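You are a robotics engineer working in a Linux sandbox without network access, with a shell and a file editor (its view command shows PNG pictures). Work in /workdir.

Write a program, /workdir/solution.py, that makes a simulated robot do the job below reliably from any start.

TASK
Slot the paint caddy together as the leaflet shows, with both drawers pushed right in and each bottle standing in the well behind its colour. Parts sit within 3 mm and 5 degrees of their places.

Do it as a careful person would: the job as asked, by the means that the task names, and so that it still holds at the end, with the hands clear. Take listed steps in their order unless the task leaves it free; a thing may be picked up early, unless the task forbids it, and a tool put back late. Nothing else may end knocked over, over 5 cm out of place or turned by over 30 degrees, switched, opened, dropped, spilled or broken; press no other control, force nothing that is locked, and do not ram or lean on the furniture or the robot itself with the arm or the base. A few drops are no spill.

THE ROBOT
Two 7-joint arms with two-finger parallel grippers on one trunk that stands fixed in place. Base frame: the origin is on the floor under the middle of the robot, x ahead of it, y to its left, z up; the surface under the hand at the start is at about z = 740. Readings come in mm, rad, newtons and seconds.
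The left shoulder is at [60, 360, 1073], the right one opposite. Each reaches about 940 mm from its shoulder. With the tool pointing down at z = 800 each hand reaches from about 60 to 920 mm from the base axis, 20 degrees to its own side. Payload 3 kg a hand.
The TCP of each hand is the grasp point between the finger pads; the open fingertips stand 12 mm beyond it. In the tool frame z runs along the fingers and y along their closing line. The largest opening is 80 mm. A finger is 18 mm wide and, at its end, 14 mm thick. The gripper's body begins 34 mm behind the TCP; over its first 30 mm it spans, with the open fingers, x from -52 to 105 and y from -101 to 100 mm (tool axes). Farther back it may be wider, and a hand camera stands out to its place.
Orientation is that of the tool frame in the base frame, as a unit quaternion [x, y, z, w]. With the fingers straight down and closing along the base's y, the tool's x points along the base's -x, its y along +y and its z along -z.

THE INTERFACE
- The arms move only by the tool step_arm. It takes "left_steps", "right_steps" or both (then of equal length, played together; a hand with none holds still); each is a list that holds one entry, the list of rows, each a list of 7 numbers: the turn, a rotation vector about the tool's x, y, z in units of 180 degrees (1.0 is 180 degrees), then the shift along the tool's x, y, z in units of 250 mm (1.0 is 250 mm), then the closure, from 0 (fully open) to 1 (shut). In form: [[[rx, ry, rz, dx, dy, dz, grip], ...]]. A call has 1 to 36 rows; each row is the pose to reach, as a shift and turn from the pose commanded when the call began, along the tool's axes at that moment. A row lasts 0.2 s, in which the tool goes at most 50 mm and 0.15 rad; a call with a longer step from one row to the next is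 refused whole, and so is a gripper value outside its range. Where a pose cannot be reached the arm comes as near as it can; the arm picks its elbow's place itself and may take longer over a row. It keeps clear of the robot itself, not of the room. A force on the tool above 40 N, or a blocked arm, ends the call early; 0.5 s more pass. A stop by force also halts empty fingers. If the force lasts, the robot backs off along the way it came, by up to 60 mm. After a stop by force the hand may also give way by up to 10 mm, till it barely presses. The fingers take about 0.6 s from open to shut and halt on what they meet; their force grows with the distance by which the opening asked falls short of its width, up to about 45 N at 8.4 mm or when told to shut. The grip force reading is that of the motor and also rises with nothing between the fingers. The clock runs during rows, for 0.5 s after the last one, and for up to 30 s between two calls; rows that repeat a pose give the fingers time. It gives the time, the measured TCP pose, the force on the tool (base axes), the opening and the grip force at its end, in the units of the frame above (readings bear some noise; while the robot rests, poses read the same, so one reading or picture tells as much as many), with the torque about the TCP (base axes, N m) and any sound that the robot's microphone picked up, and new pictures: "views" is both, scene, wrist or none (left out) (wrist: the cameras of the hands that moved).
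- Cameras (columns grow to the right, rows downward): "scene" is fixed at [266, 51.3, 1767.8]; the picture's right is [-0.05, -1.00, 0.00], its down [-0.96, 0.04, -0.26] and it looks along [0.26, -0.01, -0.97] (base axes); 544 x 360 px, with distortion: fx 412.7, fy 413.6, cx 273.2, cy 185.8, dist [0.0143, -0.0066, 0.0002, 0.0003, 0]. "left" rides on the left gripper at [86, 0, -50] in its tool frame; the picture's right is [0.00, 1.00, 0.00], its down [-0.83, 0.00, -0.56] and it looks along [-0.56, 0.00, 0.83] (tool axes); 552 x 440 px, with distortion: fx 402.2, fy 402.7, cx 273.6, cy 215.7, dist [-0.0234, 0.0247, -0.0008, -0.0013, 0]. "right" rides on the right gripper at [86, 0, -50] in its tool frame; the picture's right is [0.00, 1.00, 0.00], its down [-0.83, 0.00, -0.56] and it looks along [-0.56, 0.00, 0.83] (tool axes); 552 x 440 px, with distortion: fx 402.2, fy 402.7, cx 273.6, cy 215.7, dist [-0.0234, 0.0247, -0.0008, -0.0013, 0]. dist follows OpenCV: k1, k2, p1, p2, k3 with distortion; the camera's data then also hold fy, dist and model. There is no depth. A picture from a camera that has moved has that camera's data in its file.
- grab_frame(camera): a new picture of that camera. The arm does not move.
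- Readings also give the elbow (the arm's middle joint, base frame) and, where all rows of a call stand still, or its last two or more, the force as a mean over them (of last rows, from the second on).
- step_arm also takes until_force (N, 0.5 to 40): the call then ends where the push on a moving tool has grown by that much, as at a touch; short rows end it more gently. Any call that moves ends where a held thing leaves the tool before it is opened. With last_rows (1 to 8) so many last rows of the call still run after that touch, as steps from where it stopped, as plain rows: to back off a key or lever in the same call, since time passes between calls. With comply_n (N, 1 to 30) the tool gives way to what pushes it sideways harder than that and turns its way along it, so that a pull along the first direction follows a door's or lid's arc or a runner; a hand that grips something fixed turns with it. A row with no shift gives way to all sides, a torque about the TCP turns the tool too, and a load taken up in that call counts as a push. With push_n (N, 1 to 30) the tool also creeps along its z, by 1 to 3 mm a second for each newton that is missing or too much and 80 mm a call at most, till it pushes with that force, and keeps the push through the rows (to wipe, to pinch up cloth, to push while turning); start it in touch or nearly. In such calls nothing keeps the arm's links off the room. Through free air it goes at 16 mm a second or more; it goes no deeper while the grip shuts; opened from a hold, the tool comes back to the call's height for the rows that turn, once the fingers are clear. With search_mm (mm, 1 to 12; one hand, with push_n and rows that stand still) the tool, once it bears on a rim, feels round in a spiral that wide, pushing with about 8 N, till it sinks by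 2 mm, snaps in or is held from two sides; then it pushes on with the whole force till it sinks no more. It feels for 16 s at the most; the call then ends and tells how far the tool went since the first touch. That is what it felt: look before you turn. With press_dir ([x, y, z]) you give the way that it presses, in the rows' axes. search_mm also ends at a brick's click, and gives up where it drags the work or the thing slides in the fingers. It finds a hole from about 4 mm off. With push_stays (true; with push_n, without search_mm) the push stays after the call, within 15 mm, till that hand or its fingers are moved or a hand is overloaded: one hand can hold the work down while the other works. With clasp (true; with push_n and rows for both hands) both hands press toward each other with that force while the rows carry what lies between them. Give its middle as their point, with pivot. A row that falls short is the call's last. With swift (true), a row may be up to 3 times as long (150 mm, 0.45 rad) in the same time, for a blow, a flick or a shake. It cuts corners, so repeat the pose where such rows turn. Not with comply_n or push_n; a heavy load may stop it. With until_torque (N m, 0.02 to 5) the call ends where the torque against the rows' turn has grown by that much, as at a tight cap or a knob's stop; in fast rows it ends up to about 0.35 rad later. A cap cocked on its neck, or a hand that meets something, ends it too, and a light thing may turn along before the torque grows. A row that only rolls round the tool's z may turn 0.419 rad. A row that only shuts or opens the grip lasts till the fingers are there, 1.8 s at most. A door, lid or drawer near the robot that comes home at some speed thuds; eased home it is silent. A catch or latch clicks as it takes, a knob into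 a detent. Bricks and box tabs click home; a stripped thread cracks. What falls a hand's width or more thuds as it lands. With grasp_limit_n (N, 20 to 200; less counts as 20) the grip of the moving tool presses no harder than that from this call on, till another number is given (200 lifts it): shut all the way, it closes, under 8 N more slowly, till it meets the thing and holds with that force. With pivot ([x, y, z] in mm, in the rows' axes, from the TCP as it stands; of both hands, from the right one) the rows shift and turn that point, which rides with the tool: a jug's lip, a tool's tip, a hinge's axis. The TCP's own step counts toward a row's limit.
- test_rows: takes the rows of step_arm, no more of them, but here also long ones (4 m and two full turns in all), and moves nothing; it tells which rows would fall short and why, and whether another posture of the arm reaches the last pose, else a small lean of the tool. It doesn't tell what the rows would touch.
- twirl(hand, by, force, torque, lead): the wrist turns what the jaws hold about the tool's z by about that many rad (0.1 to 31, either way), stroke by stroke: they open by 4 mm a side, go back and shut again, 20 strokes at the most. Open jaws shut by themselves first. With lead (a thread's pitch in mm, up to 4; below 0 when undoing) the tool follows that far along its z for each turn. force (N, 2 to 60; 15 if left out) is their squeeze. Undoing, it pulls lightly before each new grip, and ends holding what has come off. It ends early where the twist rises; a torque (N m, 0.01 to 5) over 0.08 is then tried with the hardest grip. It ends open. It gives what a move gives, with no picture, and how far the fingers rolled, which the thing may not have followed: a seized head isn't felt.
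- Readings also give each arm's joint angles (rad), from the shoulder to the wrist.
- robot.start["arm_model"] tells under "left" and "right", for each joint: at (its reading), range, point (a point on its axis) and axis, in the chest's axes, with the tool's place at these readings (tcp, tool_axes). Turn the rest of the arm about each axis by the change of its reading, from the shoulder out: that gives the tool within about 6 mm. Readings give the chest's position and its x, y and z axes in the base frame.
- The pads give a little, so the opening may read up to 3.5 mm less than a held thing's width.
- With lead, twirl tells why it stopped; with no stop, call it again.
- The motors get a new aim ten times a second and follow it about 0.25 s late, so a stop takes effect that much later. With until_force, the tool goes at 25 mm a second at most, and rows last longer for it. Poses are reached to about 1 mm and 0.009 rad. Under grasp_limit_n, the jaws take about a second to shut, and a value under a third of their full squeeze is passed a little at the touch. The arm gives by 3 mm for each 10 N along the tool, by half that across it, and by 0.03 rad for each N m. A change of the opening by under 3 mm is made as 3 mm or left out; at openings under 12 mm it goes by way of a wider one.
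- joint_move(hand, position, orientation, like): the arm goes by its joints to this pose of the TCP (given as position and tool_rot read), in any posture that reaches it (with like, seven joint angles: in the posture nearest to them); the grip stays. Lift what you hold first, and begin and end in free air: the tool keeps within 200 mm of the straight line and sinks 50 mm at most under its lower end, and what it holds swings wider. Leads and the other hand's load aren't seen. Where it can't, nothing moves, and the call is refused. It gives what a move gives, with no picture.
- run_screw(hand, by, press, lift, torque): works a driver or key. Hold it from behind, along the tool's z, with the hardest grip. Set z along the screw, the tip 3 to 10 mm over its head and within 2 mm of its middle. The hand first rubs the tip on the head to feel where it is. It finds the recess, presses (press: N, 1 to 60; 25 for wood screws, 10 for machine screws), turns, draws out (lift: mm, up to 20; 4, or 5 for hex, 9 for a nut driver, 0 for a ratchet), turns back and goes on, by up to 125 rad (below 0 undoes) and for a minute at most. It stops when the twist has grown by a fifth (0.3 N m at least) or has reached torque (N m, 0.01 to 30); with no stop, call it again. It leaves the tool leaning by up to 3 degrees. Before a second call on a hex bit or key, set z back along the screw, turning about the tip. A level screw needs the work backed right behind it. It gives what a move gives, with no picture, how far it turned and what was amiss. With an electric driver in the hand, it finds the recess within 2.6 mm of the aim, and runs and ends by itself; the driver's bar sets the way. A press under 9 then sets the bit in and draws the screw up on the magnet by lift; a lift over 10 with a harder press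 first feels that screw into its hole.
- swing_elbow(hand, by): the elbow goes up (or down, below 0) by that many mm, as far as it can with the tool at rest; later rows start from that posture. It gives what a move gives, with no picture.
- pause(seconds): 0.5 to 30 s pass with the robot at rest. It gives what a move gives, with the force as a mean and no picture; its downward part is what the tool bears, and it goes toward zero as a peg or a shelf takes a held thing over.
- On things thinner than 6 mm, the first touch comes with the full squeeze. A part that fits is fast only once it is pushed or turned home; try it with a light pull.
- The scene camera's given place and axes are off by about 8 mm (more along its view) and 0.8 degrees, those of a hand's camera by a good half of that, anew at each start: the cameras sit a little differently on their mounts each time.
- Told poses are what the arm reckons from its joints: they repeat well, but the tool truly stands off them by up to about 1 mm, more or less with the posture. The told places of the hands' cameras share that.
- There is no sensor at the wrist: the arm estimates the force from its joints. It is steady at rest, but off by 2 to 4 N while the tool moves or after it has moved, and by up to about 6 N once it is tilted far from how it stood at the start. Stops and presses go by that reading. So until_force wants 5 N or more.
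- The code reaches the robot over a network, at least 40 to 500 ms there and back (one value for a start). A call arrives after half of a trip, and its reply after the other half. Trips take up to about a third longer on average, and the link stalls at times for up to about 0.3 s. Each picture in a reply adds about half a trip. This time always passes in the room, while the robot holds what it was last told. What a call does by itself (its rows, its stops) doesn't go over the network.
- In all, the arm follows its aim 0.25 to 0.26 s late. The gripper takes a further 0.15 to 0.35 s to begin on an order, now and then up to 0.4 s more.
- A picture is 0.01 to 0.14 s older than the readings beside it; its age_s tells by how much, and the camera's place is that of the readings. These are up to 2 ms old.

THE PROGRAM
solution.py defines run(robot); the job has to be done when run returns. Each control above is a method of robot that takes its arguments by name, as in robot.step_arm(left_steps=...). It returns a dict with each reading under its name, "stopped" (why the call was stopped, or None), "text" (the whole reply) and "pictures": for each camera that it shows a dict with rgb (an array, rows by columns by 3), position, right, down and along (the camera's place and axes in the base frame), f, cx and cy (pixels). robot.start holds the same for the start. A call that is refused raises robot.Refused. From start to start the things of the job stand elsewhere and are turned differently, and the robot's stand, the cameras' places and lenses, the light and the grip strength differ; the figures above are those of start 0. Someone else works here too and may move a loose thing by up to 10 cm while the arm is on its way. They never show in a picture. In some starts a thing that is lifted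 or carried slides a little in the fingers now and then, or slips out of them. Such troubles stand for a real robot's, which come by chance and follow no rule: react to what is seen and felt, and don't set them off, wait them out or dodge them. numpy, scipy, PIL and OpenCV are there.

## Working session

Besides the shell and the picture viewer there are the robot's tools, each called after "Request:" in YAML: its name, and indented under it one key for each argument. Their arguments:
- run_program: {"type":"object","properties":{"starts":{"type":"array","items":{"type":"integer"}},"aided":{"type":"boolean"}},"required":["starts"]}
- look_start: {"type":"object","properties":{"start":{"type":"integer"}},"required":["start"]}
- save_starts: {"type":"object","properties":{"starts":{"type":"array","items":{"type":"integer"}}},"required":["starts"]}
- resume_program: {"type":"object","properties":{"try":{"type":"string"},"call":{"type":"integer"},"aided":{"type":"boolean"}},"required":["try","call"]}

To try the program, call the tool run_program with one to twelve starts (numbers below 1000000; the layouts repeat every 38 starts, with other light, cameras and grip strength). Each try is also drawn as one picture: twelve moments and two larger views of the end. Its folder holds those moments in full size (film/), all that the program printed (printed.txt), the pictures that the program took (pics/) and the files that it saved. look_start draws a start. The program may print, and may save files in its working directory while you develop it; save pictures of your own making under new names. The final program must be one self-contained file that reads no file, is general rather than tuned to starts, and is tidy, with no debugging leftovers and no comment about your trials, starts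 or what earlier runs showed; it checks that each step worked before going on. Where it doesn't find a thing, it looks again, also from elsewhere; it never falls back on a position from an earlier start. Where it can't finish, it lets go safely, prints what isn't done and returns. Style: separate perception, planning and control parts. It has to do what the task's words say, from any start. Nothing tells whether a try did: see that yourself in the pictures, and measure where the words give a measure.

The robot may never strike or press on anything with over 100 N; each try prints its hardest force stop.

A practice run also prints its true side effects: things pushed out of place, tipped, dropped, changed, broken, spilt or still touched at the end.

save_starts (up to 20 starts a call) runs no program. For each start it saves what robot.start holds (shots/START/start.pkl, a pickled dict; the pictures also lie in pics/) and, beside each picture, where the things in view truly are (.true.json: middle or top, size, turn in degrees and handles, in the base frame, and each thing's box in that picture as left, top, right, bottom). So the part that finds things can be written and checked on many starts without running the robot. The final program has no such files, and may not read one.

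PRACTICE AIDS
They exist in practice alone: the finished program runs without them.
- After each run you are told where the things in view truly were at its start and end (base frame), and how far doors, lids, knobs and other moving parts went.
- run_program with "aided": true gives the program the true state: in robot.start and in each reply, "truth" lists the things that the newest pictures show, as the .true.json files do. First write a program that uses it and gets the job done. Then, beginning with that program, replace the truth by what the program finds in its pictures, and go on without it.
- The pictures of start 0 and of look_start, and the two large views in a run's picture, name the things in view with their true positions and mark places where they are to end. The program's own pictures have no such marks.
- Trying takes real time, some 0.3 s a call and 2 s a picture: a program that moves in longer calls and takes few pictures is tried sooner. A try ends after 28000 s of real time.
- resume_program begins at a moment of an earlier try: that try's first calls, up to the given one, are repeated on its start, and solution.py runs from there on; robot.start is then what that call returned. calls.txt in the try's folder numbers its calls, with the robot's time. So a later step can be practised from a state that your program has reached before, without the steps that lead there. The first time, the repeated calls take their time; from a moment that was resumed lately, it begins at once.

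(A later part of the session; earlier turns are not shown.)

View /workdir/tmp/a.png

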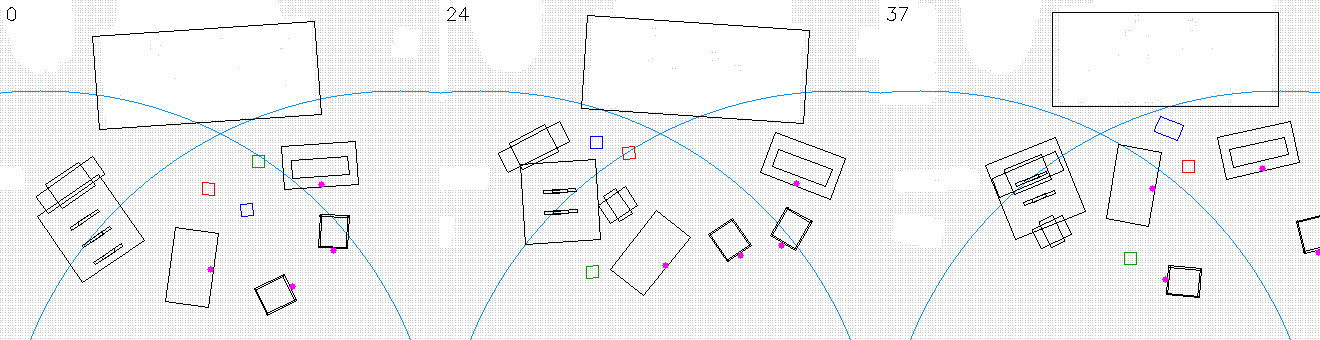

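```bash
cd /workdir && wc -l src/*.py && cat src/f_plan.py
```

```text
   100 src/a_head.py
   237 src/b_parts.py
   217 src/c_vision.py
   281 src/d_detect.py
   193 src/e_world.py
   532 src/f_plan.py
   128 src/g_control.py
   597 src/h_job.py
  2285 total
# ======================================================================================
# Planning
# ======================================================================================

DOWN = turn(Y * np.pi)
CAMERA_AXIS = unit((-0.56, 0, 0.83))
OPEN = 80.0
FAST, STEADY, GENTLE = (45.0, 0.14), (25.0, 0.1), (10.0, 0.05)  # mm and rad per row
TRAVEL_LEVEL = TABLE + 90
BLOCKED = 6.0  # the cost of having to move a loose part out of the way


def tool_pose(point, yaw, pitch=0.0):
    """Fingers down with the camera facing yaw; with pitch they lean the way that it faces."""
    return shift(*point) @ turn(Z * yaw) @ turn(-Y * pitch) @ DOWN


def view_pose(point, distance, yaw, pitch):
    """The tool's pose at which its camera looks at a point from this far."""
    axes = tool_pose((0, 0, 0), yaw, pitch)
    return shift(*(point - carry(axes, CAMERA_PLACE + distance * CAMERA_AXIS))) @ axes


def swing_and_yaw(pose):
    """A tool's attitude as a lean from the vertical (a rotation vector) and a turn about the vertical."""
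    swing = unit(np.cross(-Z, pose[:3, 2])) * np.arccos(np.clip(-pose[2, 2], -1, 1))
    return swing, yaw_of(turn(-swing) @ pose @ DOWN)


def hand_boxes(opening):
    body = [box(46, 204, (-66, -34)), box(66, 204, (-100, -66)), box((-52, -23), 36, (-78, -42))]
    camera = [box((72, 108), 32, (-78, -44)), box((23, 100), 32, (-110, -70))]
    wrist = [box(96, 96, (-155, -100)), box(260, 260, (-290, -155))]
    return np.concatenate([finger_boxes(opening), body, camera, wrist])


def separation(poses, boxes, things):
    """For each pose and thing, how far at least the boxes at that pose stay from the thing."""
    middles, halves = boxes.mean(1), (boxes[:, 1] - boxes[:, 0]) / 2
    result = np.zeros((len(poses), len(things)))
    for k, thing in enumerate(things):
        theirs = thing.shape.boxes
        their_halves = (theirs[:, 1] - theirs[:, 0]) / 2
        relative = inv(thing.pose) @ poses
        axes = relative[:, :3, :3]
        apart = (middles @ axes.swapaxes(1, 2) + relative[:, None, :3, 3])[:, :, None] - theirs.mean(1)
        on_their_axes = np.abs(apart) - their_halves - (halves @ np.abs(axes).swapaxes(1, 2))[:, :, None]
        on_own_axes = np.abs(apart @ axes[:, None]) - halves[:, None] - (their_halves @ np.abs(axes))[:, None]
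        result[:, k] = np.maximum(on_their_axes, on_own_axes).max(3).min((1, 2))
    return result


def marker(pose, boxes):
    """A stand-in obstacle, for the other hand or for room that has to stay free."""
    return Thing("marker", Shape("marker", boxes), pose)


def raised(pose, boxes, level=TRAVEL_LEVEL):
    return shift(z=max(0.0, level - lowest(pose, boxes))) @ pose


def backed_off(tool, distance):
    """The tool's pose, drawn back as nearly upward as the plane of its pads allows."""
    across = tool[:3, 1]
    return shift(*distance * unit(Z - across[2] * across)) @ tool


class Reach:
    """What one arm can reach, worked out from its build with the elbow up."""

    def __init__(self, model, chest):
        points = np.array(model["point"])
        wrist = (points[5] - model["tcp"]) @ np.transpose(model["tool_axes"])
        self.shoulder = carry(chest, points[1])
        self.side = np.sign(self.shoulder[1])
        self.upper, self.lower = np.linalg.norm(points[[3, 5]] - points[[1, 3]], axis=1)
        self.crank = np.arccos(abs(unit(points[5] - points[3]) @ model["axis"][4]))
        self.offset, self.length = np.hypot(*wrist[:2]), -wrist[2]
        rolls = np.array(model["range"][6]) * -np.dot(model["axis"][6], model["tool_axes"][2])
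        self.roll_middle, self.roll_span = rolls.mean(), np.ptp(rolls) / 2

    def azimuth(self, point):
        return np.arctan2(point[1] - self.shoulder[1], point[0] - self.shoulder[0])

    def posture(self, poses):
        """For each pose: how far the arm is stretched (1 is straight), and the wrist's roll from mid-range."""
        axis = poses[:, :3, 2]
        flange = poses[:, :3, 3] - self.length * axis - self.shoulder
        forearm = ahead = unit(flange * (1, 1, 0))
        for _ in range(3):
            # The wrist's centre lies off the tool's axis, back along the forearm; "ahead" decides where they align.
            guide = forearm + 0.25 * ahead
            back = unit(axis * (guide * axis).sum(1, keepdims=True) - guide)
            wrist = flange + self.offset * back
            span, outward = np.linalg.norm(wrist, axis=1, keepdims=True), unit(wrist)
            cosine = (span ** 2 + self.lower ** 2 - self.upper ** 2) / (2 * span * self.lower)
            dip = np.arccos(np.clip(cosine, -1, 1)) + self.crank
            forearm = np.cos(dip) * outward + np.sin(dip) * unit(outward * outward[:, 2:] - Z)
        roll = np.arctan2((back * poses[:, :3, 1]).sum(1), (back * poses[:, :3, 0]).sum(1))
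        return span[:, 0] / (self.upper + self.lower), wrap(roll - self.roll_middle)

    def strain(self, poses):
        """A cost for each pose: 0 where it is easy to reach, infinite where it is out of reach."""
        stretch, roll = self.posture(poses)
        across = -self.side * poses[:, 1, 3]
        shares = np.array([(stretch - 0.9) / 0.096, (0.52 - stretch) / 0.14, (across - 100) / 160,
                           (np.abs(roll) - self.roll_span + rad(40)) / rad(33)])
        return np.where(shares.max(0) > 1, np.inf, 2 * (np.maximum(shares, 0) ** 3).sum(0))

    def line(self, start, end, pace=FAST):
        """Poses along the straight way to the end, turning the way that the wrist can."""
        (swing, yaw), (end_swing, end_yaw) = swing_and_yaw(start), swing_and_yaw(end)
        rolls = self.posture(np.array([start, end]))[1]
        likely = self.azimuth(end[:3, 3]) - self.azimuth(start[:3, 3]) + rolls[1] - rolls[0]
        spin, way = likely + wrap(end_yaw - yaw - likely), (end - start)[:3, 3]
        count = int(max(np.linalg.norm(way) / pace[0], (abs(spin) + np.linalg.norm(end_swing - swing)) / pace[1])) + 1
        return [shift(*start[:3, 3] + s * way) @ turn(swing + s * (end_swing - swing)) @ tool_pose((0, 0, 0), yaw + s * spin)
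                for s in np.arange(1, count + 1) / count]


def plan_travel(reach, start, end, boxes, obstacles):
    """Waypoints from start to end: up, across above all that stands on the table, and down."""
    def drawn_in(pose, by):
        return shift(*by * unit((reach.shoulder - pose[:3, 3]) * (1, 1, 0))) @ pose

    options = []
    for rise, inward in sorted(itertools.product((0, 25, 50, 85, 130, 200), (0, 80, 160)), key=sum):
        a, b = (raised(pose, boxes, TRAVEL_LEVEL + rise) for pose in (start, end))
        way = [a, drawn_in(a, inward), drawn_in(b, inward), b] if inward else [a, b]
        poses = np.array([a] + [p for leg in zip(way, way[1:]) for p in reach.line(*leg, (15, 0.1))])
        room = np.minimum(separation(poses, boxes, obstacles).min(1, initial=99), lowest(poses, boxes) - TRAVEL_LEVEL + 25)
        unreachable = np.isinf(reach.strain(poses[1:])).mean()
        options.append((min(room.min(), 15) - 30 * unreachable, way + [end]))
        if options[-1][0] >= 15:
            break
    return max(options, key=lambda option: option[0])[1]


def plan_view(arm, world, point, distance, yaw, pitch):
    """A free, reachable pose that is as like the wanted view of the point as can be, and its cost."""
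    changes = np.array(list(itertools.product((0, 50, 100, 170), rad(np.arange(-90, 91, 15)), rad((-15, 0, 15)))))
    poses = np.array([view_pose(point, distance + d, yaw + y, pitch + p) for d, y, p in changes])
    boxes = arm.boxes()
    free = (separation(poses, boxes, world.obstacles()).min(1, initial=99) > 25) & (lowest(poses, boxes) > TRAVEL_LEVEL + 10)
    costs = np.where(free, np.abs(changes) @ (0.01, 1.5, 2.0) + arm.reach.strain(poses), np.inf)
    return poses[costs.argmin()], costs.min()


@dataclass(eq=False)
class Grasp:
    """A way to hold a part: the tool's pose in the part's frame, the width between the pads, and a cost."""
    pose: np.ndarray
    width: float
    opening: float
    cost: float = 0.0


def leaning_grasps(point, yaw, width, opening, pitches, cost=0.0):
    """Grasps that lean about the closing line, with the fingertips no lower than in the upright one."""
    grasps = []
    for pitch in rad(pitches):
        dip = 10 * abs(np.sin(pitch)) + 12 * (np.cos(pitch) - 1)
        grasps.append(Grasp(shift(z=dip) @ tool_pose(point, yaw, pitch), width, opening, cost + abs(pitch) * 2))
    return grasps


def lying_grasps(point, up, across, width, depths):
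    """Grasps over a face that is up when the part lies, with the fingertips reaching these depths below it."""
    face = make_pose(point, np.c_[np.cross(across, up), across, up])
    return [Grasp(face @ g.pose, width, g.opening, g.cost) for depth, yaw in itertools.product(depths, (0, np.pi))
            for g in leaning_grasps((0, 0, 12 - depth), yaw, width, min(width + 18, OPEN), LEANS[:5], 4 / depth)]


LEANS = (0, -15, 15, -30, 30, -42, 42)
# Long parts are held off their middle toward the camera, which then sees past their end.
FITTING_GRASPS = {
    SHORT_PANEL: leaning_grasps((0, 0, 14), 0, 6, 24, LEANS),
    BACK_PANEL: [g for x in (-26, -42) for g in leaning_grasps((x, 0, 14), 0, 6, 24, LEANS, -(26 + x) / 50)],
    TOP: [g for side, x in itertools.product((1, -1), (19, 40)) for g in leaning_grasps(
        (-side * x, WELL_Y, 22), (1 - side) * np.pi / 2, 36, 56, (0, -15, 15, -30), (x - 19) / 50)],
    DRAWER: [Grasp(tool_pose((0, -21, 36), -np.pi / 2, rad(-15)), 58, 76)],
    BOTTLE: leaning_grasps((0, 0, 49), 0, 24, 48, (0, -15, 15)) + leaning_grasps((0, 0, 49), 0, 24, 48, (-30, 30), 1.0),
}
MOVING_GRASPS = {
    TOP: [g for x, yaw in itertools.product((-45, -19, 19, 45), (0, np.pi)) for g in leaning_grasps(
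        (x, WELL_Y, 22), yaw, 36, 56, LEANS, abs(x) / 50)],
    DRAWER: [g for yaw, width in ((-90, 58), (90, 58), (0, 66), (180, 66)) for g in leaning_grasps(
        (0, 0, 40), rad(yaw), width, min(width + 18, OPEN), LEANS, (width - 58) / 16)],
    BOTTLE: leaning_grasps((0, 0, 49), 0, 24, 48, LEANS),
}
RESCUE_GRASPS = {
    SHORT_PANEL: [g for z, across, width in ((0, X, 66), (12, X, 66), (0, Z, 60))
                  for g in lying_grasps((0, 3, z), Y, across, width, (4.4, 7, 12))] + lying_grasps((33, 0, 0), X, Y, 6, (18,)),
    BACK_PANEL: [g for x, width in ((0, 60), (28, 60), (56, 44))
                 for g in lying_grasps((x, 3, 0), Y, Z, width, (4.4, 7, 12))] + lying_grasps((69, 0, 0), X, Y, 6, (18,)),
    DRAWER: [g for up, across in itertools.product((X, -X, Y, -Y, -Z), (X, Y, Z)) if not up @ across
             for g in lying_grasps(21 * Z + up * (29, 33, 21), up, across, across @ (58, 66, 42), (16,))],
    BOTTLE: [g for z in (18, 10) for g in lying_grasps((12, 0, z), X, Y, 24, (21.5, 18))],
}


def alike(poses, shape):
    """For each pose of a part, all those in which it looks the same."""
    return np.array(poses)[:, None] @ shape.symmetry


def crowding(world, poses, boxes, obstacles):
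    """A cost for how close the boxes come to things at each pose, and which loose parts are in their way."""
    apart = separation(poses, boxes, obstacles)
    loose = np.array([world.is_loose(thing) for thing in obstacles])
    blocked = apart < np.where(loose, 5, 1)
    costs = np.where(blocked, np.where(loose, BLOCKED, np.inf), 0.6 * np.clip(1 - apart / 15, 0, 1) ** 2).sum(1)
    return costs, blocked


def blockers(world, poses, boxes, obstacles):
    return [thing for thing, hit in zip(obstacles, crowding(world, poses, boxes, obstacles)[1].any(0)) if hit]


def hand_costs(arm, world, poses, opening, obstacles):
    """The cost of bringing the open hand down to each of the poses (in an array of any shape)."""
    flat, boxes = poses.reshape(-1, 4, 4), hand_boxes(opening)
    costs = np.maximum(arm.reach.strain(flat), arm.reach.strain(shift(z=80) @ flat))
    costs[lowest(flat, boxes) < TABLE + 1.5] = np.inf
    possible = np.isfinite(costs)
    if possible.any():
        costs[possible] += crowding(world, flat[possible], boxes, obstacles)[0]
    return costs.reshape(poses.shape[:-2])


def pick_costs(arms, world, thing, poses, grasps, obstacles):
    """For each pose of a part, the cost of the best way to take it there."""
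    poses = alike(poses, thing.shape)
    return np.min([hand_costs(arm, world, poses @ grasp.pose, grasp.opening, obstacles).min(1) + grasp.cost
                   for arm, grasp in itertools.product(arms, grasps)], axis=0)


@dataclass
class Transfer:
    """How a part gets from one place to another. Its pose at each end is the one of its alike poses that suits.

    If the other hand takes it over at the goal, that is the onward transfer.
    """
    cost: float
    arm: object = None
    grasp: Grasp = None
    source: np.ndarray = None
    goal: np.ndarray = None
    onward: object = None

    def legs(self):
        return [self] if self.onward is None else [self, self.onward]


def plan_transfers(arms, world, thing, sources, goals, grasps, goal_costs=0.0):
    """For each source, the cheapest way to carry the thing from there to one of the goals."""
    sources, goals, obstacles = alike(sources, thing.shape), alike(goals, thing.shape), world.obstacles(thing)
    best = [Transfer(np.inf)] * len(sources)
    for arm, grasp in itertools.product(arms, grasps) if len(goals) else ():
        picks = hand_costs(arm, world, sources @ grasp.pose, grasp.opening, obstacles) + grasp.cost
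        if (picks.min(1) < [transfer.cost for transfer in best]).any():
            places = hand_costs(arm, world, goals @ grasp.pose, grasp.opening, obstacles) + np.reshape(goal_costs, (-1, 1))
            index = np.unravel_index(places.argmin(), places.shape)
            for k, costs in enumerate(picks + places[index]):
                if costs.min() < best[k].cost:
                    best[k] = Transfer(costs.min(), arm, grasp, sources[k, costs.argmin()], goals[index])
    return best


# The room that the caddy takes up, and that the hand needs before it to put the drawers in.
WORK_SPACE = np.array([box(190, (-50, 60), (0, 100)), box(210, (-135, -40), (0, 100)),
                       box(290, (-175, -40), (50, 100)), box(340, (-110, 145), (92, 130))])


def at_site(world, boxes):
    """A marker at the caddy's site, as a list that is empty till the site is chosen."""
    return [] if world.site is None else [marker(world.site, boxes)]


def free_spots(world, thing, keep_out, count=40):
    """Roomy places on the mat near a part, in several turns each, and a cost for each."""
    points = FLOOR_PLAN[::5, ::5].reshape(-1, 3)
    points = points[(np.abs(points[:, 1]) < 380) & (points[:, 0] > 330)]
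    radius = np.linalg.norm(thing.shape.corners[:, :2], axis=1).max()
    poses, column = np.array([shift(*point) for point in points]), np.array([box(1, 1, (0, 60))])
    obstacles = [*world.obstacles(thing), *keep_out, *at_site(world, WORK_SPACE)]
    room = np.minimum(separation(poses, column, obstacles).min(1), world.room(points) - 20) - radius
    costs = np.linalg.norm(points - thing.pose[:3, 3], axis=1) / 200 + 3 * np.clip(1 - room / 70, 0, 1) ** 2
    order = [k for k in costs.argsort() if room[k] > 12]
    chosen = order[:count // 2] + order[count // 2::6][:count // 2]
    turns = spins(1 if thing.shape is BOTTLE else 12)
    return (poses[chosen][:, None] @ turns).reshape(-1, 4, 4), np.repeat(costs[chosen], len(turns))


def resting_places(arms, world, thing, keep_out=()):
    """Where a part can wait for its turn, and a cost for each: a panel in the holder, any other on the mat."""
    if thing.shape.kind == "panel":
        slots = world.holder.pose @ np.reshape(world.empty_places(thing, world.holder), (-1, 4, 4))
        return slots, crowding(world, slots, thing.shape.boxes, world.obstacles(thing, world.holder))[0]
    spots, costs = free_spots(world, thing, keep_out)
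    obstacles = world.obstacles(thing) + at_site(world, CADDY.boxes)
    return spots, costs + np.minimum(pick_costs(arms, world, thing, spots, FITTING_GRASPS[thing.shape][:1], obstacles), 4)


def plan_parking(arms, world, thing, keep_out=(), goals=None):
    """How to set a loose part down elsewhere: out of the way, or where it can be taken on to one of the goals."""
    spots, costs = resting_places(arms, world, thing, keep_out)
    if goals is not None:
        costs = costs + [onward.cost for onward in plan_transfers(arms, world, thing, spots, goals, FITTING_GRASPS[thing.shape])]
    return plan_transfers(arms, world, thing, [thing.pose], spots, MOVING_GRASPS[thing.shape], costs)[0]


def is_hemmed_in(arms, world, thing):
    """Whether the finished caddy would keep the hands from a part that they can take now."""
    now, later = (pick_costs(arms, world, thing, [thing.pose], MOVING_GRASPS[thing.shape], world.obstacles(thing) + extra)[0]
                  for extra in ([], at_site(world, CADDY.boxes)))
    return later > now + 3


def best_goal(arm, world, thing, grasp, goals, goal_costs):
    """The goal that is cheapest for a part held in this way, and its cost."""
    goals = alike(goals, thing.shape)
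    costs = hand_costs(arm, world, goals @ grasp.pose, grasp.opening, world.obstacles(thing)) + goal_costs[:, None]
    return (goals.reshape(-1, 4, 4)[costs.argmin()], costs.min()) if costs.size else (None, np.inf)


STAND_OFF = 160.0
MEETINGS = np.array(list(itertools.product((430, 500, 570), rad((0, -25, 25)), rad((0, -20, -40)), rad((0, -15, 15)))))
MEETING_POSES = np.array([shift(x, 0, TABLE + 260) @ turn(Z * yaw) @ turn(Y * pitch) @ turn(X * roll)
                          for x, yaw, pitch, roll in MEETINGS])


def plan_meeting(giver, taker, given, taken):
    """Where a part goes from one hand to the other, given both tools' poses in its frame, and the cost."""
    down, across = unit(given[:3, 2] + taken[:3, 2]), taker.reach.side * unit(given[:3, 2] - taken[:3, 2])
    poses = MEETING_POSES @ inv(make_pose((given + taken)[:3, 3] / 2, np.c_[np.cross(down, across), across, -down]))
    costs = 0.5 * np.abs(MEETINGS[:, 1:]).sum(1)
    for arm, tool in ((giver, given), (taker, taken)):
        costs = costs + np.maximum(arm.reach.strain(poses @ tool), arm.reach.strain(poses @ tool @ shift(z=-STAND_OFF)))
        costs[lowest(poses @ tool, hand_boxes(OPEN)) < TABLE + 170] = np.inf
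    return poses[costs.argmin()], costs.min()


def rescue_picks(arm, world, thing, count=16):
    """The cheapest ways for a hand to pick up a part as it lies."""
    sources, obstacles, picks = alike([thing.pose], thing.shape)[0], world.obstacles(thing), []
    for grasp in RESCUE_GRASPS.get(thing.shape, []):
        for source in sources[(sources @ grasp.pose)[:, 2, 2] < -0.6]:
            way = np.array([backed_off(source @ grasp.pose, distance) for distance in (0, 15, 30)])
            cost = hand_costs(arm, world, way, grasp.opening, obstacles).max() + grasp.cost + abs(way[0, 2, 1])
            picks.append(Transfer(cost, arm, grasp, source))
    return sorted((pick for pick in picks if np.isfinite(pick.cost)), key=lambda pick: pick.cost)[:count]


def plan_rescue(arms, world, thing):
    """How a fallen part is stood up again: by one hand if it can, or else by handing it to the other."""
    goals, goal_costs = resting_places(arms, world, thing)
    grasps, symmetry = MOVING_GRASPS.get(thing.shape, FITTING_GRASPS[thing.shape]), thing.shape.symmetry
    best = plan_transfers(arms, world, thing, [thing.pose], goals, grasps, goal_costs)[0]
    for giver, taker in (arms, arms[::-1]):
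        places = [(grasp, *best_goal(taker, world, thing, grasp, goals, goal_costs)) for grasp in grasps]
        for pick, (grasp, goal, place_cost) in itertools.product(rescue_picks(giver, world, thing), places):
            cost, giving = 2 + pick.cost + place_cost + grasp.cost, [marker(pick.grasp.pose, hand_boxes(pick.grasp.opening))]
            for flip in symmetry[np.abs(symmetry[:, :3, :3] @ grasp.pose[:3, 2] @ pick.grasp.pose[:3, 2] + 0.2) < 0.35]:
                way = np.array([flip @ grasp.pose @ shift(z=-distance) for distance in (0, 25, 50)])
                if cost < best.cost and (room := separation(way, hand_boxes(grasp.opening), giving).min()) > 4:
                    meeting, strain = plan_meeting(giver, taker, pick.grasp.pose, way[0])
                    if (total := cost + strain + 5 / room) < best.cost:
                        onward = Transfer(place_cost, taker, grasp, meeting @ flip, goal)
                        best = Transfer(total, giver, pick.grasp, pick.source, meeting, onward)
    return best


@dataclass
class Drag:
    """How a part that cannot be taken where it lies is pushed along the table with the fingertips."""
    cost: float
    arm: object = None
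    opening: float = 0.0
    start: np.ndarray = None
    way: np.ndarray = None


HOOK_GAP = 5.0


def hooks(thing):
    """Ways to set the fingertips behind the faces of a part: the push's direction, the opening and the tool's poses."""
    level_axis = thing.pose[:3, np.abs(thing.pose[2, :3]).argmin()]
    frames = turn(Z * np.arctan2(level_axis[1], level_axis[0])) @ spins(4)
    for points, frame in itertools.product(carry(thing.pose, thing.shape.corners).reshape(-1, 8, 3), frames):
        points = carry(inv(frame), points)
        face = points[points[:, 0].argsort()[:4]]
        levels = [z for z in (TABLE + 1.6, TABLE + BASE_HEIGHT + 1.6, face[:, 2].min() + 2) if z < face[:, 2].mean()]
        for yaws, opening in (((0, 180), np.clip(np.ptp(face[:, 1]) - 40, 0, 70)), ((-90, 90), 0.0)):
            tips, poses = corners(finger_boxes(opening)[::3]), []
            for z, yaw, lean in itertools.product(levels, rad(yaws), rad((0, -14, 14, -28, 28, -40, 40))):
                tool = tool_pose((0, 0, 0), yaw, lean)
                x = face[:, 0].min() - HOOK_GAP - carry(tool, tips)[:, 0].max()
                poses.append(frame @ shift(x, face[:, 1].mean(), z - carry(tool, tips)[:, 2].min()) @ tool)
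            if poses:
                yield frame[:3, 0], opening, np.array(poses)


def plan_drag(arms, world, thing, onward):
    """The push after which the next step is cheapest; onward gives that step's cost as things then stand."""
    before, obstacles, options = thing.pose, world.obstacles(*thing.family()), []
    loose = np.array([world.is_loose(other) for other in obstacles])
    for (direction, opening, starts), arm in itertools.product(hooks(thing), arms):
        costs = hand_costs(arm, world, starts, opening, obstacles) + 2 * np.arccos(np.clip(-starts[:, 2, 2], -1, 1))
        costs[separation(starts, hand_boxes(opening), thing.family()).min(1) < 1.5] = np.inf
        for distance in (20, 35, 55, 75, 100):
            ends = shift(*(distance + HOOK_GAP) * direction) @ starts
            costs = np.maximum(costs, hand_costs(arm, world, ends, opening, obstacles))
            swept = np.array([shift(*share * distance * direction) @ before for share in np.linspace(0, 1, 5)])
            apart = separation(swept, thing.shape.boxes, obstacles)
            struck = (apart < np.minimum(3, apart[0] - 1.5)).any(0)
            if np.isinf(costs.min()) or (struck & ~loose).any() or world.room(swept[-1, :3, 3]) < min(
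                    60 + np.abs(thing.shape.corners[:, :2]).max() / 2, world.room(before[:3, 3]) - 5):
                break
            cost = distance / 100 + costs.min() + BLOCKED * struck.sum()
            options.append(Drag(cost, arm, opening, starts[costs.argmin()], distance * direction))
    best, judged = Drag(np.inf), set()
    for drag in sorted(options, key=lambda option: option.cost):
        if drag.cost < best.cost and tuple(drag.way.round()) not in judged:
            judged.add(tuple(drag.way.round()))
            thing.pose = shift(*drag.way) @ before
            drag.cost += onward()
            best = min(best, drag, key=lambda option: option.cost)
    thing.pose = before
    return best


def rescue_cost(arms, world, thing):
    """The cost of standing a fallen part up; where there is no way yet, a high one that falls with the room round it."""
    room = np.minimum(separation(thing.pose[None], thing.shape.boxes, world.obstacles(thing)), 80)
    return min(plan_rescue(arms, world, thing).cost, 30 + (80 - room).sum() / 10)


PUSH_LEAN = rad(-28)


def pushing_pose(x, y):
    """In the caddy's frame: shut fingers lean in under the top, with their leading edge at x, y."""
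    return tool_pose((x, y, BASE_HEIGHT + 14), -np.pi / 2, PUSH_LEAN) @ shift(-9, 0, -12)


DRAWER_OUT, DRAWER_LET_GO = shift(0, -78, 1), shift(0, -30, 1)


def drawer_way(side, height):
    """From a drawer's place: its poses as it goes in, one corner first, which leaves more room for error."""
    return np.array([shift(side * x, y, height) @ turn(Z * side * rad(yaw)) @ shift(-side * 29, -33)
                     for x, y, yaw in ((26.5, -45, 7), (26.5, -30.5, 7), (30.3, -30.5, 7), (30.5, -29, 0), (29, -24, 0))])


def base_sites(arms, world):
    """Poses for the base, its present one first, and how badly each suits the building for reach and room."""
    sites = np.array([world.base.pose] + [flat_pose(x, y, rad(yaw)) for x, y, yaw in itertools.product(
        range(380, 721, 20), range(-160, 161, 20), range(-135, -44, 15))])
    outline = np.c_[rectangle(170, 175, 0, -35), np.zeros(4)]
    outline = np.vstack([outline, (outline + np.roll(outline, 1, 0)) / 2, outline.mean(0)])
    room = world.room(outline @ sites[:, :3, :3].swapaxes(1, 2) + sites[:, None, :3, 3]).min(1)
    costs = np.where(room > 10, np.clip(1 - room / 40, 0, 1), np.inf)
    keys = [pushing_pose(x, -60) for x in DRAWER_X] + [tool_pose((0, 0, 100), np.pi / 2)]
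    strains = np.array([[arm.reach.strain(sites @ key) for key in keys] for arm in arms])
    costs += np.minimum(strains, 4).sum((0, 1)) + np.where(np.isinf(strains).all(0).any(0), np.inf, 0)
    return sites, costs + crowding(world, sites, WORK_SPACE, world.obstacles(*world.base.family()))[0]


def holder_sites(arms, world):
    """Poses for the holder, its present one and some a little off it, and how hard its panels are to reach there."""
    holder = world.holder
    sites = np.array([holder.pose] + [shift(*distance * spin[:3, 0]) @ holder.pose for distance in (18, 34) for spin in spins(12)])
    costs = [pick_costs(arms, world, panel, sites @ panel.local, FITTING_GRASPS[panel.shape], [world.leaflet])
             for panel in holder.children]
    return sites, np.maximum(np.max(costs, axis=0) - 1, 0)


def slide_paths(start, sites, count):
    """Ways to each site: it turns either way round, and before, while or after it shifts."""
    even = np.linspace(0, 1, count)
    early, late = np.minimum(2 * even, 1), np.maximum(2 * even - 1, 0)
    short = wrap(np.arctan2(sites[:, 1, 0], sites[:, 0, 0]) - yaw_of(start))
    paths = np.tile(np.eye(4), (len(sites), 6, count, 1, 1))
    timings = ((even, even), (early, late), (late, early))
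    for k, (spin, (shifting, turning)) in enumerate(itertools.product((short, short - np.sign(short) * 2 * np.pi), timings)):
        yaws = yaw_of(start) + spin[:, None] * turning
        paths[:, k, :, :3, :3] = Rotation.from_rotvec(yaws.reshape(-1, 1) * Z).as_matrix().reshape(-1, count, 3, 3)
        paths[:, k, :, :3, 3] = start[:3, 3] + ((sites - start)[:, None, :3, 3] * (1, 1, 0)) * shifting[:, None]
    return paths


@dataclass
class Slide:
    """How the base or the holder is slid along the table by a panel that stands in it."""
    cost: float
    arm: object = None
    grasp: Grasp = None
    path: np.ndarray = None


def plan_slide(arms, world, handle, sites, costs):
    """The best of the sites and the way there; no arm is named if the first one, the present, does well enough."""
    carrier, count = handle.parent, 25
    obstacles, best = world.obstacles(*carrier.family()), Slide(costs[0] - 1)
    costs = costs + np.linalg.norm((sites - carrier.pose)[:, :2, 3], axis=1) / 400
    chosen = costs.argsort()[:150]
    paths = slide_paths(carrier.pose, sites[chosen], count)
    apart = separation(paths.reshape(-1, 4, 4), carrier.shape.boxes, obstacles).reshape(-1, count, len(obstacles))
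    loose = np.array([world.is_loose(thing) for thing in obstacles])
    grazed = (apart < np.minimum(12, apart[:, :1] - 1)).any(1)
    turned = np.abs(wrap(np.diff(np.arctan2(paths[..., 1, 0], paths[..., 0, 0])))).sum(-1)
    totals = (costs[chosen, None] + 0.2 * turned).ravel() + np.where(grazed, np.where(loose, BLOCKED, np.inf), 0).sum(1)
    totals[world.room(paths[..., :3, 3]).min(-1).ravel() < min(90, world.room(carrier.pose[:3, 3]) - 10)] = np.inf
    grasps = [Grasp(spin @ g.pose, g.width, g.opening, g.cost) for g in FITTING_GRASPS[handle.shape] for spin in spins(2)]
    others = [thing for thing in carrier.family() if thing is not handle]
    grasps = [g for g in grasps if separation((handle.pose @ g.pose)[None], hand_boxes(g.opening), others).min() > 1]
    for k, arm, grasp in itertools.product(totals.argsort()[:200], arms, grasps):
        if totals[k] + grasp.cost < best.cost:
            path = paths.reshape(-1, count, 4, 4)[k]
            hands = hand_costs(arm, world, path @ handle.local @ grasp.pose, grasp.opening, obstacles)
            best = min(best, Slide(totals[k] + grasp.cost + hands.max(), arm, grasp, path), key=lambda slide: slide.cost)
    return best


def misfit(thing, target):
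    """How far the corners of a part are from those of its target, across the way that it goes in."""
    errors = carry(inv(target) @ thing.pose, thing.shape.corners) - thing.shape.corners
    return np.abs(errors[:, [0, 2] if thing.shape is DRAWER else [0, 1]]).max()
```

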